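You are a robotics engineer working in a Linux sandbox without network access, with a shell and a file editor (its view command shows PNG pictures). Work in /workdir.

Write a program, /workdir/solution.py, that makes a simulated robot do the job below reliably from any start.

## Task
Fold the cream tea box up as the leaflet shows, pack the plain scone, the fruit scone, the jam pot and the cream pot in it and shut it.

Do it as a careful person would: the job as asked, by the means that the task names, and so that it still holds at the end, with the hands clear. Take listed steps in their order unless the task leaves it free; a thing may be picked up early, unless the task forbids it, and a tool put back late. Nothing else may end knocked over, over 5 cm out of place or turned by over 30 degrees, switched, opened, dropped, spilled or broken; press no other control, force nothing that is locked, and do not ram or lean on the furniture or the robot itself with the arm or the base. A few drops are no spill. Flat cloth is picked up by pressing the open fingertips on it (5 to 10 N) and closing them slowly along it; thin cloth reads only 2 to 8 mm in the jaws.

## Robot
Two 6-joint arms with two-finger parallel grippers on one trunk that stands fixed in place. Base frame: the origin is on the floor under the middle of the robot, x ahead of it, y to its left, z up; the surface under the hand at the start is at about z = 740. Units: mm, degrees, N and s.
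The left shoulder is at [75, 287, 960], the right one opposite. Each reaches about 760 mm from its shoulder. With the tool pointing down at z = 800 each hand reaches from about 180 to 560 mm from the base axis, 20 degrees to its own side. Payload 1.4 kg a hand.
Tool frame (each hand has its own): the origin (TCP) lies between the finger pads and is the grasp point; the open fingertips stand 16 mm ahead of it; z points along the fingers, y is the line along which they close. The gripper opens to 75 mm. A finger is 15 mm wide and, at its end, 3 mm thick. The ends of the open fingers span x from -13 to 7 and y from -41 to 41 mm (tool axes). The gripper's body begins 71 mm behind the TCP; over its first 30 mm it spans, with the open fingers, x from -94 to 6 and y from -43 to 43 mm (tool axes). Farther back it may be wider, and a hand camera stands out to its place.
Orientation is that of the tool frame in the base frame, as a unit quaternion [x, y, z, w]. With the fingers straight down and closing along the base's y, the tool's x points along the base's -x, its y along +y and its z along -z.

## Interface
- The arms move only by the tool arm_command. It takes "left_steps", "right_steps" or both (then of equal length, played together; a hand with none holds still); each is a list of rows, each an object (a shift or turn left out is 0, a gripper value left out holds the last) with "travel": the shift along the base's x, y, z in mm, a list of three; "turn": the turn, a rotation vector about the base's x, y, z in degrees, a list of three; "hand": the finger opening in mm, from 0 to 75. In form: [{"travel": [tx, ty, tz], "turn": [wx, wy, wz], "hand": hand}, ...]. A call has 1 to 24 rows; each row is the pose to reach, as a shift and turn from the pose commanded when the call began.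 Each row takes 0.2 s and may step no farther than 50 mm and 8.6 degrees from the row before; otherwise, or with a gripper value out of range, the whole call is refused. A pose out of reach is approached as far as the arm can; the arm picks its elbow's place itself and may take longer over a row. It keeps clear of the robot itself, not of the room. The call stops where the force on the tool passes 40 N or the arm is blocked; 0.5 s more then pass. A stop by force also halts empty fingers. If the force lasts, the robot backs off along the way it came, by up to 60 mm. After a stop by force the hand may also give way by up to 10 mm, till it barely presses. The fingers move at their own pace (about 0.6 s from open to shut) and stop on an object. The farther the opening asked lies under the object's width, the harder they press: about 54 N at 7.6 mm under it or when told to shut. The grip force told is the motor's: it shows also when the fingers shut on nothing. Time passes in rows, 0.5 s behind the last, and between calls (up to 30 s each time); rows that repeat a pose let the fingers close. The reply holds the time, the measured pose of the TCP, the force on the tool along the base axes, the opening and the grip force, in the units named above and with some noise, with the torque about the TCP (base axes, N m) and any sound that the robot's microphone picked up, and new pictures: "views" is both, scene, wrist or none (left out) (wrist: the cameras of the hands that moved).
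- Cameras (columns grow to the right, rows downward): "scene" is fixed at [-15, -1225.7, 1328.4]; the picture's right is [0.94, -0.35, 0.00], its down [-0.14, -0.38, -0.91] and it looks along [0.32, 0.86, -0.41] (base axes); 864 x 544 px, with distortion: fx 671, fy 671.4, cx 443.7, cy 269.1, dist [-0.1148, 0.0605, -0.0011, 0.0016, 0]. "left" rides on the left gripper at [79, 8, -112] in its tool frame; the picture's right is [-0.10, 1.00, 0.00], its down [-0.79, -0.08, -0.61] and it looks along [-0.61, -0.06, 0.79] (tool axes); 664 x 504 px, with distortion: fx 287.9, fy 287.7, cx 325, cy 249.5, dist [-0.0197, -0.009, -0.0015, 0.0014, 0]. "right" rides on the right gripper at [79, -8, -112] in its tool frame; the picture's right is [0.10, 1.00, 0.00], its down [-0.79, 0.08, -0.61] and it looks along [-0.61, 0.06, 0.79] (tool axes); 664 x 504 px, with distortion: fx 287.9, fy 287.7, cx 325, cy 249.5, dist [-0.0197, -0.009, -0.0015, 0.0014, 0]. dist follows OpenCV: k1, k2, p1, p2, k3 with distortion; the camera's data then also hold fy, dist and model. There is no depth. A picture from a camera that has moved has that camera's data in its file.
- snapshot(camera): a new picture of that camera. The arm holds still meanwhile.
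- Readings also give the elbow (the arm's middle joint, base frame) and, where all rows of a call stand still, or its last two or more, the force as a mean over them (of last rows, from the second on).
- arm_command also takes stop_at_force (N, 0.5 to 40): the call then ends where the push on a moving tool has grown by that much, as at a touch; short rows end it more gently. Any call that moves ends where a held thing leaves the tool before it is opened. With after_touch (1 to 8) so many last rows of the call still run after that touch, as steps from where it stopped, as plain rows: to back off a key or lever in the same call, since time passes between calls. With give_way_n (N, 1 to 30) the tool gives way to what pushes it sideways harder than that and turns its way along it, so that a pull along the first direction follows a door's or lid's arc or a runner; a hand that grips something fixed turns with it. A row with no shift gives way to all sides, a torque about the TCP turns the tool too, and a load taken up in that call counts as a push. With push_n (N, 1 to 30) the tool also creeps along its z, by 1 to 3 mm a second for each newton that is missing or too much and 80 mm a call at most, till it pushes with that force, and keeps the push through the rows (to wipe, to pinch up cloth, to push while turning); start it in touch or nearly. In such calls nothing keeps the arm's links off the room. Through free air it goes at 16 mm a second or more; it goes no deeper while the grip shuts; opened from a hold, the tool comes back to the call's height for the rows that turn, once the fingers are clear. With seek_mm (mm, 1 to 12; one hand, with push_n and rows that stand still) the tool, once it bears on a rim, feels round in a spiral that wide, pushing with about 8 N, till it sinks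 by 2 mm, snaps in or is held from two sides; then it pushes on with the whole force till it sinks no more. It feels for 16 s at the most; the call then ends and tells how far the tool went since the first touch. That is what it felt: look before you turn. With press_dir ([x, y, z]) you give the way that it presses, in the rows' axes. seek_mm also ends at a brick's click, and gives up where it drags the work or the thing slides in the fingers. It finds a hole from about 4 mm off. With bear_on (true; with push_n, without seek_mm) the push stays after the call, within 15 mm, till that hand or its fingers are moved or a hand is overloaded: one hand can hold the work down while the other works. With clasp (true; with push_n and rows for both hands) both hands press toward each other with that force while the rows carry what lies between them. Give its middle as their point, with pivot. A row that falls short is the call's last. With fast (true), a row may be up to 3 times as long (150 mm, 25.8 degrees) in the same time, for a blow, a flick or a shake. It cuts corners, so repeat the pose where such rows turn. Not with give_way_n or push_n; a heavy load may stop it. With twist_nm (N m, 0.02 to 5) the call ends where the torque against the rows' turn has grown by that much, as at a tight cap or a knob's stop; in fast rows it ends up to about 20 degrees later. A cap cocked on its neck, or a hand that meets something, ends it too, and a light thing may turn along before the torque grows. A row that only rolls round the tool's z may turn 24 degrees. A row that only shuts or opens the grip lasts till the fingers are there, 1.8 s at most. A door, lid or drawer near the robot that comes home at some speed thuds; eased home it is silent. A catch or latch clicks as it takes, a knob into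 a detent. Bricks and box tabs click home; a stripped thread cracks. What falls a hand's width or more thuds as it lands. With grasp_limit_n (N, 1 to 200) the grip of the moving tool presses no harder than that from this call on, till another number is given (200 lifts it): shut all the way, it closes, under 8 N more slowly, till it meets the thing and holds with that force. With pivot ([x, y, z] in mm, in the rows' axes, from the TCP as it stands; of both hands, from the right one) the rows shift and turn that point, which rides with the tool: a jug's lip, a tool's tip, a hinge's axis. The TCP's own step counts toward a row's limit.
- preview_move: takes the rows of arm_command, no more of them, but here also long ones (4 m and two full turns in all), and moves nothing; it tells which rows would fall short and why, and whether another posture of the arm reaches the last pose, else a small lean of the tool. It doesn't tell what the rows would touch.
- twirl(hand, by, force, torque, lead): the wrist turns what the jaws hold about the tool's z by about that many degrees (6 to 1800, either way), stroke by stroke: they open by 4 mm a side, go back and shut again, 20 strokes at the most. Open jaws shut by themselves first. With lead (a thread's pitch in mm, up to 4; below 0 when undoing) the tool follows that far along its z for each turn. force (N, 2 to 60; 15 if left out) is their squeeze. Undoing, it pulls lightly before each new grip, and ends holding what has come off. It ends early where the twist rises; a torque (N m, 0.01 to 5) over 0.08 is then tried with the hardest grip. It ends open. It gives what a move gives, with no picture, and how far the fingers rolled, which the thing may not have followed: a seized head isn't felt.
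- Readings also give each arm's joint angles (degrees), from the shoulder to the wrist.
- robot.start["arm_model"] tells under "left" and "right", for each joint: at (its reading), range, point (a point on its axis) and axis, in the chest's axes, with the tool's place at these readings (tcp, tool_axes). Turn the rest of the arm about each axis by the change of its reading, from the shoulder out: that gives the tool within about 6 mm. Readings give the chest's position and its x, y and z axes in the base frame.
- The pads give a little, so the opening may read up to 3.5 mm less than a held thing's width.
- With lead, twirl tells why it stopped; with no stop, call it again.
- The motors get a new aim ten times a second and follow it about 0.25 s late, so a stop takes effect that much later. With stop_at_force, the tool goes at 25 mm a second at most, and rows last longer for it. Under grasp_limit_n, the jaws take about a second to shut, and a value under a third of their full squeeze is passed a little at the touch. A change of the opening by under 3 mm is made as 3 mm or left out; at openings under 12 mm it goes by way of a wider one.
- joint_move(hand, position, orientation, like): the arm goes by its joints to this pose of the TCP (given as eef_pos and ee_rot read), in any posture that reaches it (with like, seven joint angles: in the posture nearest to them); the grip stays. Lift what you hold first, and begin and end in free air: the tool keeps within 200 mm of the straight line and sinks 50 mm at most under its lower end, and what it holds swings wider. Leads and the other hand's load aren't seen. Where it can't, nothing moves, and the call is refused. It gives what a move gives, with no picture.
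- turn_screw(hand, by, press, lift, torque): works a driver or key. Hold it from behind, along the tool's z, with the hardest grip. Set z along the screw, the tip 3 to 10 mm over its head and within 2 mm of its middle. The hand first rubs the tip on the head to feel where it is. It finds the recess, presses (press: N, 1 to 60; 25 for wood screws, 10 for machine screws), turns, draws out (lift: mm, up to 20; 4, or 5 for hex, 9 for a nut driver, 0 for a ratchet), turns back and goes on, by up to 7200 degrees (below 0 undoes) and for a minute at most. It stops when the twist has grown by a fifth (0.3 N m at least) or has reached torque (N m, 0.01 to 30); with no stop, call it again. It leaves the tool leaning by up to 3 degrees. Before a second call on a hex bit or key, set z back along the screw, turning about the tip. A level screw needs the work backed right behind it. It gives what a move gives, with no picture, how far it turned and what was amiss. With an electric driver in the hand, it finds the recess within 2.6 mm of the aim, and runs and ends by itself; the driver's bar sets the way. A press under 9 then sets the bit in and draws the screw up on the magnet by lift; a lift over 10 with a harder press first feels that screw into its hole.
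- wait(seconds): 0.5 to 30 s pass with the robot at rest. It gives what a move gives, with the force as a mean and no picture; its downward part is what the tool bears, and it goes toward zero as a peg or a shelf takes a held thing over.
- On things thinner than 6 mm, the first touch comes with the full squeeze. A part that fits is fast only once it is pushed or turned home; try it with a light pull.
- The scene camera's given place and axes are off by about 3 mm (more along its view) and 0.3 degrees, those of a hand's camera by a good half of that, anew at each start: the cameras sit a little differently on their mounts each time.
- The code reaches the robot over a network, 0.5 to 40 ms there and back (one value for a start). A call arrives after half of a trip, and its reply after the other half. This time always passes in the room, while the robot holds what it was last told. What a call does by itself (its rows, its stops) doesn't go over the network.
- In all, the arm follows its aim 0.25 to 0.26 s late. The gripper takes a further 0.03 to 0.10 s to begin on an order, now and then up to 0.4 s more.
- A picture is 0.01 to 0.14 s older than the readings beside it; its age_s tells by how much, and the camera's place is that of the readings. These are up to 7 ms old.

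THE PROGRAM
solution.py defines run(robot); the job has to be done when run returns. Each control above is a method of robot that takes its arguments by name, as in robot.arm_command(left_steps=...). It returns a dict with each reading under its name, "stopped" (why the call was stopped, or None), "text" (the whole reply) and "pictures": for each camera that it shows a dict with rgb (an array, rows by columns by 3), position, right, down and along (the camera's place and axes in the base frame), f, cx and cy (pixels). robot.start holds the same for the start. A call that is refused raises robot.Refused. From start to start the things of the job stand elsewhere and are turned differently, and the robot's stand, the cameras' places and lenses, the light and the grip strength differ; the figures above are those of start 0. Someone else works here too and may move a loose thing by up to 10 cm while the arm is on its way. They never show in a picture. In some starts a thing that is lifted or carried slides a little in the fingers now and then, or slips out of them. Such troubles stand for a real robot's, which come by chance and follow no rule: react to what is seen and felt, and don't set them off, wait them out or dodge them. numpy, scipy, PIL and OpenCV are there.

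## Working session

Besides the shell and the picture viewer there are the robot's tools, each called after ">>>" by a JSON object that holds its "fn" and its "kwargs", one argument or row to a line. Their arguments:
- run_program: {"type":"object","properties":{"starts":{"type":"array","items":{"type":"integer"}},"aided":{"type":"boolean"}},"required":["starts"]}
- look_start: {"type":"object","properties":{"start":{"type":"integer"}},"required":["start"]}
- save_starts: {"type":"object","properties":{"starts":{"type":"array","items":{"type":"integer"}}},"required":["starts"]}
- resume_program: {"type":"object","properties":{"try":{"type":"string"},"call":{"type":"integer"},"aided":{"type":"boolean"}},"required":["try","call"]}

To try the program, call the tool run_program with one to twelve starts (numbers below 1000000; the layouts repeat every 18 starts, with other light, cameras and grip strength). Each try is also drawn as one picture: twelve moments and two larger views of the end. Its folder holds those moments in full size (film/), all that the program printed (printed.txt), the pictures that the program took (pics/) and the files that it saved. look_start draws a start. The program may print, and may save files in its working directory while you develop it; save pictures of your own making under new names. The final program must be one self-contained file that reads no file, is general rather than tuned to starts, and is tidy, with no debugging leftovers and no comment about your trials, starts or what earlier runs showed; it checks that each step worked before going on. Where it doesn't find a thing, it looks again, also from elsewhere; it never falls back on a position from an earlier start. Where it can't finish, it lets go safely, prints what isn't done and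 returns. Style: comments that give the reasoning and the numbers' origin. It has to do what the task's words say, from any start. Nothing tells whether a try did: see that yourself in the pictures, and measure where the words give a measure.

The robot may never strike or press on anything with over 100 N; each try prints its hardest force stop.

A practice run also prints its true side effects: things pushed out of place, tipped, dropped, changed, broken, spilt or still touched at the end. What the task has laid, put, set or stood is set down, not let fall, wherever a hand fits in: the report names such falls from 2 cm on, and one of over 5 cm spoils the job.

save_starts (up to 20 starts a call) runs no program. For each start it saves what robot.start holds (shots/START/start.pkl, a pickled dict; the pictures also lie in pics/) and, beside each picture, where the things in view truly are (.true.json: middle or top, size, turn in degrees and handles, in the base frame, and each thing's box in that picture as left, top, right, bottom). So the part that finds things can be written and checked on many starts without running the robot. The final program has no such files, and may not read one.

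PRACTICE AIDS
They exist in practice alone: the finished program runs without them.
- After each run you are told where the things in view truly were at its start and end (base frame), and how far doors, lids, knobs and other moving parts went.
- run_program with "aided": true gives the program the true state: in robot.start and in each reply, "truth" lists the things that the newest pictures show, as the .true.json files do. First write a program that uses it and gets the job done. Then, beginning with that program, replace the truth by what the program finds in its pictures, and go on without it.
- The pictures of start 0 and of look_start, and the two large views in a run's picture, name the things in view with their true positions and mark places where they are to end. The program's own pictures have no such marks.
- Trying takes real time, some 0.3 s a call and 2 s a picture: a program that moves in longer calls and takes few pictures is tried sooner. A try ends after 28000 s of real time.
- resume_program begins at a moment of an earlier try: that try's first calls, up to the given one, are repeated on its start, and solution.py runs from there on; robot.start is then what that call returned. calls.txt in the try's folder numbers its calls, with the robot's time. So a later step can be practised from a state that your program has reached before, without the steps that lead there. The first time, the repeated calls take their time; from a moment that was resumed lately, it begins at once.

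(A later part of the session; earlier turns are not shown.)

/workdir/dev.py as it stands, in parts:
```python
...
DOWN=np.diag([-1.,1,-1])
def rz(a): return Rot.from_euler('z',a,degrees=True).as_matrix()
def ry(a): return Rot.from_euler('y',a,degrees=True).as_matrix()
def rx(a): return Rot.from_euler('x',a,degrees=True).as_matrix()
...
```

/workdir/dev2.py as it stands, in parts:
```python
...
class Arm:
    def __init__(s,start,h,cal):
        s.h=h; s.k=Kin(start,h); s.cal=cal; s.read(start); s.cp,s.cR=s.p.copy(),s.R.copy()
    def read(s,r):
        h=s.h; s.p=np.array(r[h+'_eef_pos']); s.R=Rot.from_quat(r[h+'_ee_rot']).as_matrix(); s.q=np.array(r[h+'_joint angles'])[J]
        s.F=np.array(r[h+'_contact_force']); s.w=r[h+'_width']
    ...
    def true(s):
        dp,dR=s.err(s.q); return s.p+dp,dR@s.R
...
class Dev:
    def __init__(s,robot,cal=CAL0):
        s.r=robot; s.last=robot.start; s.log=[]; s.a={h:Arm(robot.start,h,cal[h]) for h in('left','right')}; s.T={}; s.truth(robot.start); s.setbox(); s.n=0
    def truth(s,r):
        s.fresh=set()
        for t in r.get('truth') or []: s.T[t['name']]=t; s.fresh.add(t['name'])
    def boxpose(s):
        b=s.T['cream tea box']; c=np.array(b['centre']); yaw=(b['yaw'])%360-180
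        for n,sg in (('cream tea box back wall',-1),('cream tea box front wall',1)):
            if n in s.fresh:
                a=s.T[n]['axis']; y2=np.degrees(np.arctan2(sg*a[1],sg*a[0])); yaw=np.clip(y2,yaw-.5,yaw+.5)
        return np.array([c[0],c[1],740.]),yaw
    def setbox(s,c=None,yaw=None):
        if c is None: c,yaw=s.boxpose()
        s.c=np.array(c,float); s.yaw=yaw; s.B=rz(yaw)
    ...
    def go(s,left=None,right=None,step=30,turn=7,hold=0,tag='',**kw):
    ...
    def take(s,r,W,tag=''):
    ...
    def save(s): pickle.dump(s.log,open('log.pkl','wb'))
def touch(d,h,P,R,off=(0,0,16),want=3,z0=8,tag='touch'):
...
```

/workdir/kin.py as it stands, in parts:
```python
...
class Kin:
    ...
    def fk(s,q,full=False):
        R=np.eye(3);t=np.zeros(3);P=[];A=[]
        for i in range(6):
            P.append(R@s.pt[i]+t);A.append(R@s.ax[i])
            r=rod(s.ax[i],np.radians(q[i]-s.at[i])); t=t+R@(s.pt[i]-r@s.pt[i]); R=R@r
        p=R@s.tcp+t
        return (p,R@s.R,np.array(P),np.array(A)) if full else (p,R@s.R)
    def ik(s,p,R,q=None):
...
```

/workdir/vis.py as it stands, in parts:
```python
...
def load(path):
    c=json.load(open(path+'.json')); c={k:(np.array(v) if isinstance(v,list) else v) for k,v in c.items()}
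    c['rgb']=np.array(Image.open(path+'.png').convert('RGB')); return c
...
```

```bash
cd /workdir && cat >> dev2.py <<'E'
KP=np.array([200,350,250,15,15,9.])
def push(d,h,P,R,off,F,w=None):
    "true TCP pose to command so that tool point `off`, held at box place P, pushes with box-frame force F"
    a=d.a[h]; p,Rw=d.tip(P,R,off); q,_,_=a.k.ik(p,Rw,a.q); pp,RR,Pj,A=a.k.fk(q,True)
    tip=pp+RR@np.array(off,float); dq=(np.cross(A,tip-Pj)/1000@(d.B@np.array(F,float)))/KP
    o=(p+dq@np.cross(A,pp-Pj),Rot.from_rotvec(dq@A).as_matrix()@Rw)
    return o if w is None else o+(w,)
def where(d,h,off):
    p,R=d.a[h].true(); return d.B.T@(p+R@np.array(off,float)-d.c)
E
cat > solution.py <<'E'
import os,sys
def run(robot):
    sys.path.insert(0,'/workdir')
    import numpy as np
    from dev2 import Dev,DOWN,rx,ry,rz,touch,push,where
    d=Dev(robot); d.setbox((445,8,740),-3.6); T=d.tip
    R=lambda a: ry(a)@rz(90)@DOWN
    off=(0,37.5,16); Y=-70
    RH=rx(-15)@DOWN; tip=(0,0,16)
    d.go(left=T((-40,60,60),RH)+(0,),right=T((-136,Y,60),R(-8),off)+(75,),tag='quiet')
    d.go(left=T((-40,60,5),RH),right=T((-136,Y,6),R(-8),off),tag='quiet')
    d.go(left=push(d,'left',(-40,60,2),RH,tip,(0,0,-20)),right=push(d,'right',(-134,Y,-1),R(-8),off,(0,0,-3)),step=5,hold=2,tag='down')
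    print(where(d,'right',off))
    d.go(right=push(d,'right',(-127,Y,-1),R(-8),off,(10,0,-2)),step=5,turn=2,hold=2,tag='push',views='wrist')
    print(where(d,'right',off))
    for th in (5,10,15,20,30,40,50,60,75,90):
        c,s=np.cos(np.radians(th)),np.sin(np.radians(th)); N=np.interp(th,[0,30,60,90],[8,8,5,3])
        d.go(right=push(d,'right',(-84-43*c,Y,min(43*s,25)-1),R(-8),off,(N,0,2*c)),step=4,turn=2,tag='arc')
    d.go(right=T((-140,Y,30),R(-8),off),step=10,tag='off',views='both')
    d.save()
E
```

```text
(no output)
```

>>> {"fn": "run_program", "kwargs": {
  "starts": [0],
  "aided": true
}}

```text
start 0: the program ran to its end; ended at 20 s after 15 calls; force stops 0; side effects: tea carton is still touched; picture: runs/015_start0/film.png
truly, at the start (base frame, mm): cream tea box middle [443.0, 8.0, 741.0], turned 176.0 degrees; plain scone middle [447.0, 347.0, 760.0], turned 157.0 degrees; cream tea box inside top [442.0, 6.0, 743.0], turned 176.0 degrees; fruit scone middle [530.0, 312.0, 760.0], turned -163.0 degrees; jam pot middle [465.0, -460.0, 760.0], turned 110.0 degrees; cream pot middle [380.0, -490.0, 759.0], turned 110.0 degrees; cream tea box right back ear middle [330.0, -95.0, 741.0], turned to 0.0 degrees (shut 90.0, open 0.0); cream tea box right lid wing middle [333.0, -205.0, 741.0], turned to 0.0 degrees (shut 90.0, open 0.0); cream tea box right front ear middle [344.0, 127.0, 741.0], turned to -0.0 degrees (shut 90.0, open 0.0); cream tea box right side middle [337.0, 15.0, 741.0], turned to 0.0 degrees (shut 90.0, open 0.0); cream tea box lid middle [429.0, -208.0, 741.0], turned to 0.0 degrees (shut 90.0, open 0.0); cream tea box back wall middle [436.0, -103.0, 741.0], turned to -0.0 degrees (shut 90.0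, open 0.0); cream tea box front wall middle [450.0, 118.0, 741.0], turned to -0.0 degrees (shut 90.0, open 0.0); cream tea box wall top middle [451.0, 143.0, 741.0], turned to 0.0 degrees (shut 90.0, open 0.0); cream tea box lid flap middle [423.0, -309.0, 741.0], turned to 0.0 degrees (shut 90.0, open 0.0); cream tea box inner wall middle [453.0, 168.0, 741.0], turned to 0.0 degrees (shut 90.0, open 0.0)
truly, at the end (base frame, mm): cream tea box middle [450.0, 11.0, 741.0], turned -179.0 degrees; plain scone middle [447.0, 347.0, 760.0], turned 157.0 degrees; cream tea box inside top [450.0, 10.0, 743.0], turned -179.0 degrees; fruit scone middle [530.0, 312.0, 760.0], turned -163.0 degrees; jam pot middle [465.0, -460.0, 760.0], turned 110.0 degrees; cream pot middle [380.0, -490.0, 759.0], turned 110.0 degrees; cream tea box front wall middle [449.0, 122.0, 741.0], turned to 0.0 degrees (shut 90.0, open 0.0); cream tea box right back ear middle [347.0, -100.0, 742.0], turned to 0.0 degrees (shut 90.0, open 0.0); cream tea box wall top middle [448.0, 147.0, 742.0], turned to -0.0 degrees (shut 90.0, open 0.0); cream tea box right front ear middle [343.0, 123.0, 742.0], turned to 0.0 degrees (shut 90.0, open 0.0); cream tea box right side middle [345.0, 10.0, 742.0], turned to 1.0 degrees (shut 90.0, open 0.0); cream tea box inner wall middle [448.0, 172.0, 742.0], turned to -0.0 degrees (shut 90.0, open 0.0); cream tea box back wall middle [452.0, -99.0, 741.0], turned to 0.0 degrees (shut 90.0, open 0.0); cream tea box left front ear middle [554.0, 126.0, 742.0], turned to 0.0 degrees (shut 90.0, open 0.0); cream tea box left side middle [556.0, 13.0, 742.0], turned to 0.1 degrees (shut 90.0, open 0.0); cream tea box right lid wing middle [357.0, -209.0, 742.0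], turned to 0.0 degrees (shut 90.0, open 0.0)
truly, parts that move: cream tea box right back ear turns from 90 (shut) to 0 (open) degrees: 0 at the start, 0 to 0 on the way, 0 at the end; cream tea box right lid wing turns from 90 (shut) to 0 (open) degrees: 0 at the start, 0 to 0 on the way, 0 at the end; cream tea box right front ear turns from 90 (shut) to 0 (open) degrees: -0 at the start, -0 to -0 on the way, 0 at the end; cream tea box right side turns from 90 (shut) to 0 (open) degrees: 0 at the start, 0 to 1 on the way, 1 at the end; cream tea box lid turns from 90 (shut) to 0 (open) degrees: 0 at the start, 0 to 0 on the way, -0 at the end; cream tea box back wall turns from 90 (shut) to 0 (open) degrees: -0 at the start, -0 to -0 on the way, 0 at the end; cream tea box front wall turns from 90 (shut) to 0 (open) degrees: -0 at the start, -0 to -0 on the way, 0 at the end; cream tea box wall top turns from 90 (shut) to 0 (open) degrees: 0 at the start, 0 to 0 on the way, -0 at the end
      box[443.   8.] z741 -3.4 tilt0 
3 down t=6.1 | L tip[-41.9  64.3  -2.1] lag[  1.9  10.6 -12.6] 3.5d F[-1.2  1.2 19.4] w0.0 | R tip[-96.9 -69.1   3.2] lag[-0.3 -0.3 -0.6] 0.2d F[-0.9 -0.9  0.6] w75.1
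[-134.   -69.    -2.1]
4 push t=9.1 | R tip[-76.1 -67.    3.7] lag[23.5  8.2  6.1] 6.3d F[-6.7 -2.7  1.1] w75.1
      box[450.  11.] z741 0.6 tilt0 
[-112.9  -67.7   -3.2]
5 arc t=10.3 | R tip[-64.9 -62.9  10.3] lag[6.2 1.3 4.2] 1.8d F[-0.1  1.1 -2.7] w75.1
      box[450.  12.] z741 0.6 tilt0 RS=1
6 arc t=11.0 | R tip[-60.2 -60.8  16. ] lag[ 2.2 -0.7  2.2] 0.7d F[-0.2  0.4 -1.6] w75.1
7 arc t=11.8 | R tip[-59.  -60.4  19.2] lag[ 1.8 -1.1  2.7] 0.7d F[-0.   0.2 -1.4] w75.1
8 arc t=12.6 | R tip[-58.2 -60.6  23.9] lag[ 2.2 -1.   1.5] 0.5d F[-0.3  0.5 -1.5] w75.1
9 arc t=13.5 | R tip[-53.5 -60.5  30. ] lag[ 0.7 -1.1  2.2] 0.4d F[-1.7 -1.5 -1. ] w75.1
      box[450.  11.] z741 0.6 tilt0 RS=1
10 arc t=14.2 | R tip[-52.6 -62.3  34. ] lag[ 0.5 -0.5  1. ] 0.3d F[ 0.3  1.  -0.2] w75.1
11 arc t=15.0 | R tip[-50.1 -63.   34.9] lag[-0.4 -0.9 -0.6] 0.6d F[-3.1 -2.7  0.6] w75.1
12 arc t=15.8 | R tip[-47.9 -64.6  33.5] lag[-0.3 -0.4 -0.1] 0.5d F[-2.6 -2.5  1.3] w75.1
13 arc t=16.7 | R tip[-41.  -65.8  32.7] lag[-0.8 -0.1 -0.3] 0.4d F[-1.6 -0.7  0. ] w75.1
14 arc t=17.7 | R tip[-34.4 -66.3  31.7] lag[-0.2 -0.5 -0.3] 0.7d F[-1.  -1.2  0.7] w75.1
15 off t=19.6 | R tip[-102.5  -71.4   33.6] lag[-0.3  1.4  1.6] 0.3d F[ 2.3  1.4 -1.4] w75.1
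```

```bash
cd /workdir && cat > solution.py <<'E'
import os,sys
def run(robot):
    sys.path.insert(0,'/workdir')
    import numpy as np
    from dev2 import Dev,DOWN,rx,ry,rz,touch
    d=Dev(robot); d.setbox((445,8,740),-3.6); T=d.tip
    R=lambda a: ry(a)@rz(90)@DOWN
    off=lambda w:(0,-w/2-1.5,16)
    Y=-70
    d.go(left=T((-60,250,200),DOWN)+(0,),right=T((-58,Y,60),R(-2.5),off(75))+(75,),tag='quiet')
    for N,F in((8,28),(5,28),(5,28)):
        c,y=d.boxpose(); d.setbox(c+[2,0,0],-3.4)
        z0=touch(d,'right',(-58,Y,-10),R(-2.5),off(75),want=F,tag='quiet')
        x=-58
        for i in range(4):
            w=d.a['right'].w
            d.take(robot.arm_command(right_steps=[{'hand':0}]*2,grasp_limit_n=N),['right'],'quiet'); print('w',d.a['right'].w,d.last['right_grip_force'],d.last['clock'])
            if w-d.a['right'].w<.5: break
        w=d.a['right'].w; xx=x-(75-w)/2
        for a in (4,10,15,19,23,27,31):
            d.go(right=T((xx,Y,z0-a*.1),R(a),off(w)),turn=3,tag='quiet'); print(a,d.a['right'].w,d.a['right'].F)
            if d.a['right'].w<w-18: break
        d.go(right=T((xx,Y,20),R(a),off(w))+(75,),tag='quiet')
        d.go(right=T((x,Y,30),R(-2.5),off(75)),tag='quiet')
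    d.save()
E
```

```text
(no output)
```

>>> {"fn": "run_program", "kwargs": {
  "starts": [0],
  "aided": true
}}

```text
start 0: the program ran to its end; ended at 56 s after 31 calls; force stops 0; side effects: none; picture: runs/016_start0/film.png
truly, at the start (base frame, mm): cream tea box middle [443.0, 8.0, 741.0], turned 176.0 degrees; plain scone middle [447.0, 347.0, 760.0], turned 157.0 degrees; cream tea box inside top [442.0, 6.0, 743.0], turned 176.0 degrees; fruit scone middle [530.0, 312.0, 760.0], turned -163.0 degrees; jam pot middle [465.0, -460.0, 760.0], turned 110.0 degrees; cream pot middle [380.0, -490.0, 759.0], turned 110.0 degrees; cream tea box right back ear middle [330.0, -95.0, 741.0], turned to 0.0 degrees (shut 90.0, open 0.0); cream tea box right lid wing middle [333.0, -205.0, 741.0], turned to 0.0 degrees (shut 90.0, open 0.0); cream tea box right front ear middle [344.0, 127.0, 741.0], turned to -0.0 degrees (shut 90.0, open 0.0); cream tea box right side middle [337.0, 15.0, 741.0], turned to 0.0 degrees (shut 90.0, open 0.0); cream tea box lid middle [429.0, -208.0, 741.0], turned to 0.0 degrees (shut 90.0, open 0.0); cream tea box back wall middle [436.0, -103.0, 741.0], turned to -0.0 degrees (shut 90.0, open 0.0); cream tea box front wall middle [450.0, 118.0, 741.0], turned to -0.0 degrees (shut 90.0, open 0.0); cream tea box wall top middle [451.0, 143.0, 741.0], turned to 0.0 degrees (shut 90.0, open 0.0); cream tea box lid flap middle [423.0, -309.0, 741.0], turned to 0.0 degrees (shut 90.0, open 0.0); cream tea box inner wall middle [453.0, 168.0, 741.0], turned to 0.0 degrees (shut 90.0, open 0.0)
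truly, at the end (base frame, mm): cream tea box middle [423.0, 7.0, 741.0], turned 177.0 degrees; plain scone middle [447.0, 347.0, 760.0], turned 157.0 degrees; cream tea box inside top [423.0, 5.0, 743.0], turned 177.0 degrees; fruit scone middle [530.0, 312.0, 760.0], turned -163.0 degrees; jam pot middle [465.0, -460.0, 760.0], turned 110.0 degrees; cream pot middle [380.0, -490.0, 759.0], turned 110.0 degrees; cream tea box right back ear middle [312.0, -97.0, 745.0], turned to 0.5 degrees (shut 90.0, open 0.0); cream tea box right side middle [318.0, 13.0, 745.0], turned to 8.0 degrees (shut 90.0, open 0.0); cream tea box back wall middle [417.0, -104.0, 742.0], turned to 0.1 degrees (shut 90.0, open 0.0); cream tea box right lid wing middle [315.0, -207.0, 742.0], turned to 0.0 degrees (shut 90.0, open 0.0); cream tea box lid middle [411.0, -209.0, 742.0], turned to -0.1 degrees (shut 90.0, open 0.0); cream tea box right front ear middle [324.0, 125.0, 744.0], turned to -0.0 degrees (shut 90.0, open 0.0); cream tea box left back ear middle [522.0, -109.0, 742.0], turned to 0.4 degrees (shut 90.0, open 0.0); cream tea box front wall middle [429.0, 118.0, 742.0], turned to 0.3 degrees (shut 90.0, open 0.0); cream tea box left side middle [529.0, 1.0, 742.0], turned to 0.2 degrees (shut 90.0, open 0.0); cream tea box wall top middle [431.0, 142.0, 742.0], turned to -0.0 degrees (shut 90.0, open 0.0)
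truly, parts that move: cream tea box right back ear turns from 90 (shut) to 0 (open) degrees: 0 at the start, 0 to 0.5 on the way, 0.5 at the end; cream tea box right lid wing turns from 90 (shut) to 0 (open) degrees: 0 at the start, 0 to 0 on the way, 0 at the end; cream tea box right front ear turns from 90 (shut) to 0 (open) degrees: -0 at the start, -0 to -0 on the way, -0 at the end; cream tea box right side turns from 90 (shut) to 0 (open) degrees: 0 at the start, 0 to 26.7 on the way, 8 at the end; cream tea box lid turns from 90 (shut) to 0 (open) degrees: 0 at the start, -0.2 to 0 on the way, -0.1 at the end; cream tea box back wall turns from 90 (shut) to 0 (open) degrees: -0 at the start, -0 to 0.3 on the way, 0.1 at the end; cream tea box front wall turns from 90 (shut) to 0 (open) degrees: -0 at the start, -0 to 0.4 on the way, 0.3 at the end; cream tea box wall top turns from 90 (shut) to 0 (open) degrees: 0 at the start, 0 to 0 on the way, -0 at the end
      box[443.   8.] z741 -3.4 tilt0 
      box[438.   8.] z741 -3.4 tilt0 
w 67.9 5.1 13.2
w 67.9 4.6 14.2
      box[438.   8.] z741 -3.4 tilt0 RS=9
4 67.3 [-5.2  5.3 26.5]
      box[438.   8.] z741 -3.4 tilt0 
10 52.0 [ 0.   3.7 21.7]
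      box[436.   8.] z741 -3.4 tilt0 
15 36.2 [ 4.6  1.1 20.5]
      box[431.   8.] z741 -3.4 tilt0 
w 67.5 4.9 30.4
w 67.5 4.6 31.4
      box[431.   8.] z741 -3.4 tilt0 RS=9
4 66.8 [-5.6  4.9 26.6]
      box[430.   8.] z741 -3.4 tilt0 
10 46.4 [ 2.1  0.3 19.6]
      box[431.   7.] z741 -3.4 tilt0 
      box[426.   8.] z741 -3.4 tilt0 
w 69.1 5.1 46.5
w 69.1 5.3 47.5
      box[426.   8.] z741 -3.4 tilt0 RS=9
4 68.2 [-3.8  4.3 24.8]
      box[426.   8.] z741 -3.4 tilt0 RS=19
10 67.3 [-4.4  3.3 23.9]
      box[427.   7.] z741 -3.4 tilt0 RS=27
15 62.5 [-0.3  4.2 23.1]
      box[423.   7.] z741 -3.4 tilt0 RS=8
19 40.1 [ 2.9  2.2 19.5]
      box[423.   7.] z741 -2.9 tilt0 RS=8
```

```bash
cd /workdir
cat > solution.py <<'E'
import os,sys
def run(robot):
    sys.path.insert(0,'/workdir')
    import numpy as np
    from dev2 import Dev,DOWN,rx,ry,rz,touch
    d=Dev(robot); d.setbox((445,8,740),-3.6); T=d.tip
    R=lambda a: rx(-a)@DOWN
    off=lambda w:(0,w/2,16)
    d.go(left=T((-60,250,200),DOWN)+(0,),right=T((0,-296,60),R(-3),off(50))+(50,),tag='quiet')
    for N,F in((12,20),(12,20),(12,20)):
        c,y=d.boxpose(); d.setbox(c+[2,0,0],y)
        z0=touch(d,'right',(0,-296,-8),R(-3),off(50),want=F,tag='quiet')
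        d.take(robot.arm_command(right_steps=[{'hand':0}]*2,grasp_limit_n=N,views='wrist'),['right'],'pinch')
        w=d.a['right'].w; yy=-296-(50-w)/2
        for a in (8,16,24,32,40,48):
            d.go(right=T((0,yy,z0),R(a),off(w)),turn=3,tag='quiet'); print(a,d.a['right'].w,d.a['right'].F)
            if d.a['right'].w<w-18: break
        d.go(right=T((0,yy,20),R(a),off(w))+(50,),tag='quiet',views='wrist')
        d.go(right=T((0,-296,40),R(-3),off(50)),tag='quiet')
    d.save()
E
```

```text
(no output)
```

>>> {"fn": "run_program", "kwargs": {
  "starts": [0],
  "aided": true
}}

```text
start 0: the program ran to its end; ended at 61 s after 33 calls; force stops 0; side effects: none; picture: runs/017_start0/film.png
truly, at the start (base frame, mm): cream tea box middle [443.0, 8.0, 741.0], turned 176.0 degrees; plain scone middle [447.0, 347.0, 760.0], turned 157.0 degrees; cream tea box inside top [442.0, 6.0, 743.0], turned 176.0 degrees; fruit scone middle [530.0, 312.0, 760.0], turned -163.0 degrees; jam pot middle [465.0, -460.0, 760.0], turned 110.0 degrees; cream pot middle [380.0, -490.0, 759.0], turned 110.0 degrees; cream tea box right back ear middle [330.0, -95.0, 741.0], turned to 0.0 degrees (shut 90.0, open 0.0); cream tea box right lid wing middle [333.0, -205.0, 741.0], turned to 0.0 degrees (shut 90.0, open 0.0); cream tea box right front ear middle [344.0, 127.0, 741.0], turned to -0.0 degrees (shut 90.0, open 0.0); cream tea box right side middle [337.0, 15.0, 741.0], turned to 0.0 degrees (shut 90.0, open 0.0); cream tea box lid middle [429.0, -208.0, 741.0], turned to 0.0 degrees (shut 90.0, open 0.0); cream tea box back wall middle [436.0, -103.0, 741.0], turned to -0.0 degrees (shut 90.0, open 0.0); cream tea box front wall middle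 [450.0, 118.0, 741.0], turned to -0.0 degrees (shut 90.0, open 0.0); cream tea box wall top middle [451.0, 143.0, 741.0], turned to 0.0 degrees (shut 90.0, open 0.0); cream tea box lid flap middle [423.0, -309.0, 741.0], turned to 0.0 degrees (shut 90.0, open 0.0); cream tea box inner wall middle [453.0, 168.0, 741.0], turned to 0.0 degrees (shut 90.0, open 0.0)
truly, at the end (base frame, mm): cream tea box middle [442.0, -1.0, 741.0], turned 176.0 degrees; plain scone middle [447.0, 347.0, 760.0], turned 157.0 degrees; cream tea box inside top [442.0, -3.0, 743.0], turned 176.0 degrees; fruit scone middle [530.0, 312.0, 760.0], turned -163.0 degrees; jam pot middle [465.0, -460.0, 760.0], turned 110.0 degrees; cream pot middle [380.0, -490.0, 759.0], turned 110.0 degrees; cream tea box lid flap middle [417.0, -316.0, 748.0], turned to 23.7 degrees (shut 90.0, open 0.0); cream tea box lid middle [425.0, -217.0, 741.0], turned to -0.0 degrees (shut 90.0, open 0.0); cream tea box right lid wing middle [329.0, -212.0, 742.0], turned to 0.3 degrees (shut 90.0, open 0.0); cream tea box left lid wing middle [521.0, -227.0, 742.0], turned to 0.2 degrees (shut 90.0, open 0.0); preserves tray middle [422.0, -475.0, 745.0], turned 110.0 degrees; cream tea box back wall middle [433.0, -112.0, 741.0], turned to 0.0 degrees (shut 90.0, open 0.0); cream tea box right back ear middle [328.0, -103.0, 742.0], turned to 0.1 degrees (shut 90.0, open 0.0); scone tray middle [488.0, 329.0, 745.0], turned -113.0 degrees; cream tea box left back ear middle [539.0, -119.0, 742.0], turned to 0.1 degrees (shut 90.0, open 0.0); cream tea box inner wall middle [454.0, 158.0, 742.0], turned to -0.0 degrees (shut 90.0, open 0.0)
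truly, parts that move: cream tea box right back ear turns from 90 (shut) to 0 (open) degrees: 0 at the start, 0 to 0.1 on the way, 0.1 at the end; cream tea box right lid wing turns from 90 (shut) to 0 (open) degrees: 0 at the start, 0 to 0.3 on the way, 0.3 at the end; cream tea box right front ear turns from 90 (shut) to 0 (open) degrees: -0 at the start, -0 to -0 on the way, -0 at the end; cream tea box right side turns from 90 (shut) to 0 (open) degrees: 0 at the start, 0 to 0 on the way, 0 at the end; cream tea box lid turns from 90 (shut) to 0 (open) degrees: 0 at the start, -0.1 to 0 on the way, -0 at the end; cream tea box back wall turns from 90 (shut) to 0 (open) degrees: -0 at the start, -0 to 0.1 on the way, 0 at the end; cream tea box front wall turns from 90 (shut) to 0 (open) degrees: -0 at the start, -0 to -0 on the way, -0 at the end; cream tea box wall top turns from 90 (shut) to 0 (open) degrees: 0 at the start, 0 to 0 on the way, 0 at the end
      box[443.   8.] z741 -3.5 tilt0 
5 pinch t=12.8 | R tip[  -0.9 -319.6   -5.9] lag[  0.7  -1.2 -10.5] 0.8d F[ 1.3 -1.2 23.3] w36.2
      box[442.   4.] z741 -3.5 tilt0 
      box[442.   4.] z741 -3.5 tilt0 FL=12
8 35.8 [-0.1 -1.4 18.9]
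      box[442.   4.] z742 -3.5 tilt0 FL=21
16 33.8 [-0.2  0.5 18.6]
      box[442.   3.] z742 -3.5 tilt0 FL=3
24 21.2 [-1.1  3.1 14.5]
      box[442.  -4.] z742 -3.5 tilt0 FL=5
32 0.0 [-0.7  0.1  2.4]
      box[441.   5.] z741 -3.5 tilt0 FL=5
15 pinch t=30.8 | R tip[  -1.4 -319.1   -5.6] lag[  1.2  -1.7 -11.4] 0.8d F[ 2.  -2.4 21.7] w37.1
      box[441.   1.] z741 -3.5 tilt0 FL=5
      box[441.   1.] z741 -3.5 tilt0 FL=14
8 36.7 [ 2.6  0.  20. ]
      box[441.   1.] z741 -3.5 tilt0 FL=24
16 35.1 [-0.8  0.8 20.2]
      box[441.  -1.] z742 -3.5 tilt0 FL=10
24 20.0 [-1.6  0.7 12.2]
      box[441.  -6.] z742 -3.5 tilt0 FL=7
32 0.0 [-1.7 -0.1  4.6]
      box[443.   1.] z741 -4.5 tilt0 FL=7
25 pinch t=49.2 | R tip[  -2.3 -319.3   -6.5] lag[  2.2  -1.6 -11.4] 0.8d F[ 2.9  0.  24.2] w38.3
      box[443.  -4.] z742 -4.5 tilt0 FL=9
      box[443.  -4.] z742 -4.5 tilt0 FL=22
8 36.7 [ 0.5 -0.1 19.5]
      box[443.  -3.] z742 -4.5 tilt0 FL=21
16 31.9 [-0.7  0.7 19.3]
      box[443.  -3.] z742 -4.5 tilt0 FL=30
24 31.7 [-0.3  1.5 18.3]
      box[443.  -3.] z742 -4.5 tilt0 FL=38
32 31.7 [-2.2  1.5 14.4]
      box[442.  -3.] z742 -4.5 tilt0 FL=46
40 31.5 [ 1.2  1.5 10.1]
      box[442.  -3.] z742 -4.5 tilt0 FL=54
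48 29.5 [-1.3  0.5  7.7]
      box[442.  -1.] z741 -4.5 tilt0 FL=24
```

```bash
cd /workdir && tail -3 runs/017_start0/calls.txt | cut -c1-200 && python3 - <<'E'
import re
s=open('dev2.py').read()
s=s.replace("s.h=h; s.k=Kin(start,h);","s.h=h; s.k=Kin(start if 'arm_model' in start else pickle.load(open('/workdir/shots/0/start.pkl','rb')),h);")
s=s.replace("s.T={}; s.truth(robot.start); s.setbox(); s.n=0","s.T={}; s.truth(robot.start); s.n=0")
open('dev2.py','w').write(s)
E
cat > solution.py <<'E'
import os,sys
def run(robot):
    sys.path.insert(0,'/workdir')
    import numpy as np
    from dev2 import Dev,DOWN,rx,ry,rz,touch
    d=Dev(robot); d.setbox((443,-1,740),-4.4); T=d.tip
    R=lambda th: rx(90-th)@DOWN
    P=lambda r,th,y0=-300.2: (0,y0-r*np.cos(np.radians(th)),r*np.sin(np.radians(th)))
    d.go(right=[T(np.add(P(22,33),(0,-25,25)),R(40))+(20,),T(P(22,33),R(40))],step=10,tag='in',views='wrist')
    d.take(robot.arm_command(right_steps=[{'hand':0}]*2,grasp_limit_n=20),['right'],'pinch')
    cur=40
    for th in (70,90,110,125,140,150):
        d.go(right=[T(P(20,t),R(t)) for t in np.arange(cur,th+.1,5)],turn=5,tag='fold')
        d.go(right=T(P(20,th),R(th))+(50,),hold=2,tag='quiet')
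        r=d.T['cream tea box lid flap']['now']
        d.go(right=T(np.add(P(20,th),(0,0,30)),R(th))+(30,),tag='quiet'); r=d.T['cream tea box lid flap']['now']; print('peak',th,'rest',r)
        c,y=d.boxpose(); d.setbox(c,y)
        cur=5*round(r/5)
        d.go(right=[T(P(50,cur),R(cur)),T(P(20,cur),R(cur))],step=15,tag='quiet')
        d.take(robot.arm_command(right_steps=[{'hand':0}]*2,grasp_limit_n=20),['right'],'quiet')
    d.save()
E
```

```text
31 58.1 s arm_command
32 59.1 s arm_command
33 61.3 s arm_command
```

>>> {"fn": "resume_program", "kwargs": {
  "try": "017_start0",
  "call": 33,
  "aided": true
}}

```text
start 0: the program ran to its end; ended at 141 s after 32 calls; force stops 0; side effects: tea carton flap is still touched; picture: runs/018_start0/film.png
truly, at the start (base frame, mm): cream tea box middle [443.0, 8.0, 741.0], turned 176.0 degrees; plain scone middle [447.0, 347.0, 760.0], turned 157.0 degrees; cream tea box inside top [442.0, 6.0, 743.0], turned 176.0 degrees; fruit scone middle [530.0, 312.0, 760.0], turned -163.0 degrees; jam pot middle [465.0, -460.0, 760.0], turned 110.0 degrees; cream pot middle [380.0, -490.0, 759.0], turned 110.0 degrees; cream tea box right back ear middle [330.0, -95.0, 741.0], turned to 0.0 degrees (shut 90.0, open 0.0); cream tea box right lid wing middle [333.0, -205.0, 741.0], turned to 0.0 degrees (shut 90.0, open 0.0); cream tea box right front ear middle [344.0, 127.0, 741.0], turned to -0.0 degrees (shut 90.0, open 0.0); cream tea box right side middle [337.0, 15.0, 741.0], turned to 0.0 degrees (shut 90.0, open 0.0); cream tea box lid middle [429.0, -208.0, 741.0], turned to 0.0 degrees (shut 90.0, open 0.0); cream tea box back wall middle [436.0, -103.0, 741.0], turned to -0.0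 degrees (shut 90.0, open 0.0); cream tea box front wall middle [450.0, 118.0, 741.0], turned to -0.0 degrees (shut 90.0, open 0.0); cream tea box wall top middle [451.0, 143.0, 741.0], turned to 0.0 degrees (shut 90.0, open 0.0); cream tea box lid flap middle [423.0, -309.0, 741.0], turned to 0.0 degrees (shut 90.0, open 0.0); cream tea box inner wall middle [453.0, 168.0, 741.0], turned to 0.0 degrees (shut 90.0, open 0.0)
truly, at the end (base frame, mm): cream tea box middle [439.0, 58.0, 742.0], turned 178.0 degrees; plain scone middle [447.0, 347.0, 760.0], turned 157.0 degrees; cream tea box inside top [439.0, 56.0, 743.0], turned 178.0 degrees; fruit scone middle [530.0, 312.0, 760.0], turned -163.0 degrees; jam pot middle [465.0, -460.0, 760.0], turned 110.0 degrees; cream pot middle [380.0, -490.0, 759.0], turned 110.0 degrees; cream tea box lid flap middle [429.0, -246.0, 758.0], turned to 74.3 degrees (shut 90.0, open 0.0); cream tea box lid middle [432.0, -158.0, 742.0], turned to 0.1 degrees (shut 90.0, open 0.0); cream tea box right lid wing middle [336.0, -158.0, 742.0], turned to 0.6 degrees (shut 90.0, open 0.0); cream tea box left lid wing middle [528.0, -164.0, 742.0], turned to 0.6 degrees (shut 90.0, open 0.0); cream tea box back wall middle [435.0, -53.0, 742.0], turned to -0.1 degrees (shut 90.0, open 0.0); cream tea box inner wall middle [444.0, 218.0, 742.0], turned to 0.0 degrees (shut 90.0, open 0.0); preserves tray middle [422.0, -475.0, 745.0], turned 110.0 degrees; cream tea box right back ear middle [330.0, -49.0, 742.0], turned to 0.4 degrees (shut 90.0, open 0.0); cream tea box wall top middle [443.0, 194.0, 742.0], turned to 0.0 degrees (shut 90.0, open 0.0); cream tea box left back ear middle [540.0, -55.0, 742.0], turned to 0.3 degrees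 (shut 90.0, open 0.0)
truly, parts that move: cream tea box right back ear turns from 90 (shut) to 0 (open) degrees: 0 at the start, 0 to 0.4 on the way, 0.4 at the end; cream tea box right lid wing turns from 90 (shut) to 0 (open) degrees: 0 at the start, 0 to 0.6 on the way, 0.6 at the end; cream tea box right front ear turns from 90 (shut) to 0 (open) degrees: -0 at the start, -0 to -0 on the way, -0 at the end; cream tea box right side turns from 90 (shut) to 0 (open) degrees: 0 at the start, 0 to 0 on the way, 0 at the end; cream tea box lid turns from 90 (shut) to 0 (open) degrees: 0 at the start, -0.1 to 0.7 on the way, 0.1 at the end; cream tea box back wall turns from 90 (shut) to 0 (open) degrees: -0 at the start, -0.8 to 0.1 on the way, -0.1 at the end; cream tea box front wall turns from 90 (shut) to 0 (open) degrees: -0 at the start, -0 to 0.1 on the way, 0.1 at the end; cream tea box wall top turns from 90 (shut) to 0 (open) degrees: 0 at the start, 0 to 0 on the way, 0 at the end
9] lag[-1.6 -0.  -1.9] 0.6d F[-0.4 -0.1  0.5] w22.7
      box[442.  -1.] z741 -4.5 tilt0 FL=24
2 pinch t=66.6 | R tip[   0.2 -316.7   16.2] lag[-0.2 -1.7 -4. ] 0.9d F[ 2.4 -0.8  0. ] w2.3
      box[441.   1.] z742 -4.0 tilt0 FL=37
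3 fold t=69.1 | R tip[   0.6 -303.5   22.3] lag[-0.7 -2.9 -3.4] 1.6d F[ 0.2 -2.6  3.3] w2.5
      box[440.   6.] z742 -4.0 tilt0 FL=64
      box[440.  12.] z742 -4.0 tilt0 FL=29
peak 70 rest 28.8
8 fold t=80.7 | R tip[   2.6 -298.8   21. ] lag[-2.5 -1.1 -1.1] 1.0d F[-3.4 -0.9  0. ] w2.2
      box[439.  14.] z742 -2.9 tilt0 FL=88
      box[440.  22.] z742 -3.4 tilt0 FL=42
peak 90 rest 42.0
      box[440.  22.] z742 -3.4 tilt0 FL=39
13 fold t=93.0 | R tip[   1.6 -291.5   20.3] lag[-1.7 -1.6 -1.8] 0.8d F[-2.5 -1.5  1. ] w2.2
      box[440.  25.] z742 -2.9 tilt1 FL=108
      box[441.  33.] z742 -2.9 tilt0 FL=53
peak 110 rest 52.6
      box[438.  34.] z742 -2.9 tilt0 FL=54
18 fold t=106.1 | R tip[   1.9 -287.1   18.3] lag[-1.9 -1.5 -2.1] 0.8d F[-4.7 -2.9 -0.1] w2.3
      box[439.  35.] z742 -2.9 tilt1 FL=123 LW=1
      box[439.  44.] z742 -2.3 tilt0 FL=60 LW=1
peak 125 rest 60.3
      box[438.  44.] z742 -2.3 tilt0 FL=59 LW=1
23 fold t=119.3 | R tip[   1.7 -283.9   13.3] lag[-1.7 -0.9 -0.6] 0.7d F[-4.2 -2.7  0.9] w2.2
      box[437.  46.] z742 -2.3 tilt0 FL=138 LW=1
      box[437.  53.] z742 -2.3 tilt0 FL=69 LW=1
peak 140 rest 68.8
      box[436.  53.] z742 -1.7 tilt0 FL=70 LW=1
   WARN fold right margin -8.4 [ 28.6  83.1  41.7  96.4 136.4  55.3]
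28 fold t=133.1 | R tip[   3.2 -282.9   11. ] lag[0. 0. 0.] 0.0d F[-2.3 -1.4  1.4] w2.3
      box[440.  55.] z742 -2.3 tilt0 FL=144 LW=1
      ['right hand out of reach, approached as far as the arm can: row 22 (row 22: joint 4 at its end (1 is at the shoulder); short by 3.0 mm and 5.0 degrees)']
   WARN quiet right margin -8.4 [ 28.6  83.1  41.7  96.4 136.4  55.3]
      box[444.  58.] z742 -1.7 tilt0 BW=-1 LID=1 FL=74 RW=1 LW=1
      ['right hand out of reach, approached as far as the arm can: row 1 (row 1: joint 4 at its end (1 is at the shoulder); short by 4.0 mm and 5.0 degrees)']
   WARN quiet right margin -10.6 [ 28.6  78.5  44.2  98.6 136.4  55.3]
      box[444.  58.] z742 -1.7 tilt0 BW=-1 FL=74 RW=1 LW=1
      ['right hand out of reach, approached as far as the arm can: row 1 (row 1: joint 4 at its end (1 is at the shoulder); short by 23.0 mm and 5.0 degrees)']
peak 150 rest 74.5
      box[442.  56.] z742 -2.5 tilt0 FL=69 RW=1 LW=1
      box[439.  58.] z742 -1.7 tilt0 FL=74 RW=1 LW=1
```

```bash
cd /workdir
cat > solution.py <<'E'
import os,sys
def run(robot):
    sys.path.insert(0,'/workdir')
    import numpy as np
    from dev2 import Dev,DOWN,rx,ry,rz,touch,push,where
    d=Dev(robot); d.setbox((445,8,740),-3.5); T=d.tip
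    R=lambda a: ry(a)@rz(90)@DOWN
    off=lambda w:(0,-w/2,16); Y=-65; tip=(0,0,16)
    cs=lambda t:(np.cos(np.radians(t)),np.sin(np.radians(t)))
    d.go(left=T((-20,230,160),DOWN)+(0,),right=T((-89,Y,60),R(-3),off(52))+(52,),tag='quiet')
    z0=touch(d,'right',(-89,Y,-8),R(-3),off(52),want=18,tag='quiet')
    d.take(robot.arm_command(right_steps=[{'hand':20}]*2,grasp_limit_n=10),['right'],'pinch')
    w=d.a['right'].w; xc=-89-(52-w)/2+(43-w)
    for a in (8,16,22,28):
        c,s=cs(a); d.go(right=T((xc-(43-w)*c,Y,z0+(43-w)*s),R(a),off(w)),turn=3,tag='quiet'); print(a,d.a['right'].w,d.a['right'].F)
    d.go(right=T((xc-10,Y,20),R(a),off(w))+(50,),tag='quiet')
    c,y=d.boxpose(); d.setbox(c+[2,0,0],y); o=(0,20,16); RW=rx(10)@R(-5); RH=rx(-15)@rz(-90)@DOWN
    RH=DOWN
    d.go(left=T((-10,90,40),RH),right=T((-137,Y,30),RW,o)+(40,),tag='quiet')
    d.go(left=push(d,'left',(-10,90,0),RH,tip,(0,0,-18)),right=T((-135,Y,-1),RW,o),step=6,hold=2,tag='down')
    for th in (10,20,30,45,60,75,90,110,130,150,165,180):
        c,s=cs(th)
        P=(-84-43*c,Y,min(43*s-8,30)) if th<90 else (-84-31*c,Y,31*s+3*-c)
        F=(np.interp(th,[0,60,90,180],[3,3,2,0]),0,np.interp(th,[0,60,90,150,180],[0,1,0,-2,-8]))
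        d.go(right=push(d,'right',P,RW,o,F),step=4,turn=2,tag='quiet'); print(th,where(d,'right',o),d.a['right'].F)
    d.go(right=T((-45,Y,60),RW,o),step=10,tag='off',views='both')
    d.go(right=T((-137,Y,60),RW,o),step=10,tag='off')
    d.take(robot.wait(seconds=20),['right'],'wait')
    d.save()
E
```

```text
(no output)
```

>>> {"fn": "run_program", "kwargs": {
  "starts": [0],
  "aided": true
}}

```text
start 0: the program ran to its end; ended at 64 s after 27 calls; force stops 0; side effects: tea carton is still touched; tea carton front is still touched; picture: runs/019_start0/film.png
truly, at the start (base frame, mm): cream tea box middle [443.0, 8.0, 741.0], turned 176.0 degrees; plain scone middle [447.0, 347.0, 760.0], turned 157.0 degrees; cream tea box inside top [442.0, 6.0, 743.0], turned 176.0 degrees; fruit scone middle [530.0, 312.0, 760.0], turned -163.0 degrees; jam pot middle [465.0, -460.0, 760.0], turned 110.0 degrees; cream pot middle [380.0, -490.0, 759.0], turned 110.0 degrees; cream tea box right back ear middle [330.0, -95.0, 741.0], turned to 0.0 degrees (shut 90.0, open 0.0); cream tea box right lid wing middle [333.0, -205.0, 741.0], turned to 0.0 degrees (shut 90.0, open 0.0); cream tea box right front ear middle [344.0, 127.0, 741.0], turned to -0.0 degrees (shut 90.0, open 0.0); cream tea box right side middle [337.0, 15.0, 741.0], turned to 0.0 degrees (shut 90.0, open 0.0); cream tea box lid middle [429.0, -208.0, 741.0], turned to 0.0 degrees (shut 90.0, open 0.0); cream tea box back wall middle [436.0, -103.0, 741.0], turned to -0.0 degrees (shut 90.0, open 0.0); cream tea box front wall middle [450.0, 118.0, 741.0], turned to -0.0 degrees (shut 90.0, open 0.0); cream tea box wall top middle [451.0, 143.0, 741.0], turned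 to 0.0 degrees (shut 90.0, open 0.0); cream tea box lid flap middle [423.0, -309.0, 741.0], turned to 0.0 degrees (shut 90.0, open 0.0); cream tea box inner wall middle [453.0, 168.0, 741.0], turned to 0.0 degrees (shut 90.0, open 0.0)
truly, at the end (base frame, mm): cream tea box middle [434.0, 8.0, 742.0], turned 176.0 degrees; plain scone middle [447.0, 347.0, 760.0], turned 157.0 degrees; cream tea box inside top [433.0, 6.0, 743.0], turned 176.0 degrees; fruit scone middle [530.0, 312.0, 760.0], turned -163.0 degrees; jam pot middle [465.0, -460.0, 760.0], turned 110.0 degrees; cream pot middle [380.0, -490.0, 759.0], turned 110.0 degrees; cream tea box front wall middle [441.0, 118.0, 741.0], turned to 0.1 degrees (shut 90.0, open 0.0); cream tea box wall top middle [442.0, 143.0, 741.0], turned to 0.0 degrees (shut 90.0, open 0.0); cream tea box inner wall middle [444.0, 168.0, 742.0], turned to -0.0 degrees (shut 90.0, open 0.0); cream tea box right back ear middle [321.0, -95.0, 742.0], turned to 0.3 degrees (shut 90.0, open 0.0); cream tea box right front ear middle [335.0, 127.0, 741.0], turned to 0.1 degrees (shut 90.0, open 0.0); cream tea box right side middle [328.0, 14.0, 742.0], turned to 0.0 degrees (shut 90.0, open 0.0); cream tea box left front ear middle [546.0, 114.0, 741.0], turned to 0.1 degrees (shut 90.0, open 0.0); cream tea box left side middle [539.0, 1.0, 742.0], turned to 0.0 degrees (shut 90.0, open 0.0); cream tea box back wall middle [427.0, -103.0, 742.0], turned to -0.1 degrees (shut 90.0, open 0.0); cream tea box right lid wing middle [324.0, -205.0, 742.0], turned to 0.0 degrees (shut 90.0, open 0.0)
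truly, parts that move: cream tea box right back ear turns from 90 (shut) to 0 (open) degrees: 0 at the start, 0 to 0.3 on the way, 0.3 at the end; cream tea box right lid wing turns from 90 (shut) to 0 (open) degrees: 0 at the start, 0 to 0 on the way, 0 at the end; cream tea box right front ear turns from 90 (shut) to 0 (open) degrees: -0 at the start, -0 to 0.1 on the way, 0.1 at the end; cream tea box right side turns from 90 (shut) to 0 (open) degrees: 0 at the start, 0 to 10.9 on the way, 0 at the end; cream tea box lid turns from 90 (shut) to 0 (open) degrees: 0 at the start, -0.1 to 0 on the way, 0 at the end; cream tea box back wall turns from 90 (shut) to 0 (open) degrees: -0 at the start, -0.1 to 0.2 on the way, -0.1 at the end; cream tea box front wall turns from 90 (shut) to 0 (open) degrees: -0 at the start, -0 to 0.1 on the way, 0.1 at the end; cream tea box wall top turns from 90 (shut) to 0 (open) degrees: 0 at the start, 0 to 0 on the way, 0 at the end
      box[443.   8.] z741 -3.4 tilt0 
5 pinch t=13.2 | R tip[-114.6  -66.9   -5. ] lag[-0.2  1.7 -8.7] 0.8d F[-1.5  2.7 19.9] w38.5
      box[437.   8.] z741 -3.4 tilt0 
      box[437.   8.] z741 -3.4 tilt0 RS=11
8 38.5 [-3.7  0.5 12.1]
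      box[433.   8.] z741 -3.4 tilt0 
16 23.9 [ 2.6  2.3 10.3]
22 20.9 [-1.3 -0.1  7.9]
28 20.9 [5.6 3.3 5.1]
      box[434.   8.] z741 -3.4 tilt0 
12 down t=24.7 | L tip[-7.7 91.9 -1.9] lag[  1.7   0.3 -11.2] 0.4d F[ 1.2  0.5 18.4] w0.0 | R tip[-115.4  -64.8    1.7] lag[ 0.3 -0.5 -1. ] 0.2d F[-0.9 -1.   1.5] w41.0
      box[434.   8.] z742 -3.4 tilt0 
10 [-115.5  -60.6    0.6] [-0.3 -0.4  0.5]
20 [-112.6  -60.2    6.8] [ 0.1  0.3 -1.6]
30 [-109.3  -61.3   14. ] [ 0.2 -0.4 -1.6]
45 [-101.4  -61.5   23.1] [ 0.1 -0.1 -1.2]
60 [-92.1 -60.7  31.4] [-3.5 -1.9  0.5]
75 [-84.5 -61.3  32.2] [-3.3 -2.3  0.9]
90 [-74.9 -62.2  32.6] [-2.1 -0.6 -0.3]
110 [-66.  -63.   31.1] [-3.  -0.5  0.4]
130 [-59.5 -64.1  26.5] [-3.2 -3.3  0.7]
150 [-54.6 -65.7  17.6] [-2.7 -1.2  0.5]
165 [-55.6 -66.3   8.8] [ 0.3 -0.2  1. ]
180 [-57.  -67.9  -0.2] [ 1.   2.  -0.5]
25 off t=40.8 | R tip[-26.  -64.6  60.7] lag[ 1.  -0.8  1. ] 0.4d F[ 1.4  1.  -1. ] w41.0
26 off t=43.4 | R tip[-117.1  -65.9   60.5] lag[0.  0.6 1.2] 0.2d F[ 2.   0.5 -0.6] w41.0
27 wait t=63.9 | R tip[-117.2  -65.9   60.7] lag[0.1 0.6 1. ] 0.2d F[ 0.5  1.7 -0.6] w41.0
```

```bash
cd /workdir && sed -i 's/want=18/want=30/; s/(-89,Y,-8)/(-88,Y,-12)/; s/grasp_limit_n=10/grasp_limit_n=14/; s/xc=-89-/xc=-88-/; s/T((-89,Y,60)/T((-88,Y,60)/' solution.py && grep -n "88" solution.py
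```

```text
10:    d.go(left=T((-20,230,160),DOWN)+(0,),right=T((-88,Y,60),R(-3),off(52))+(52,),tag='quiet')
11:    z0=touch(d,'right',(-88,Y,-12),R(-3),off(52),want=30,tag='quiet')
13:    w=d.a['right'].w; xc=-88-(52-w)/2+(43-w)
```

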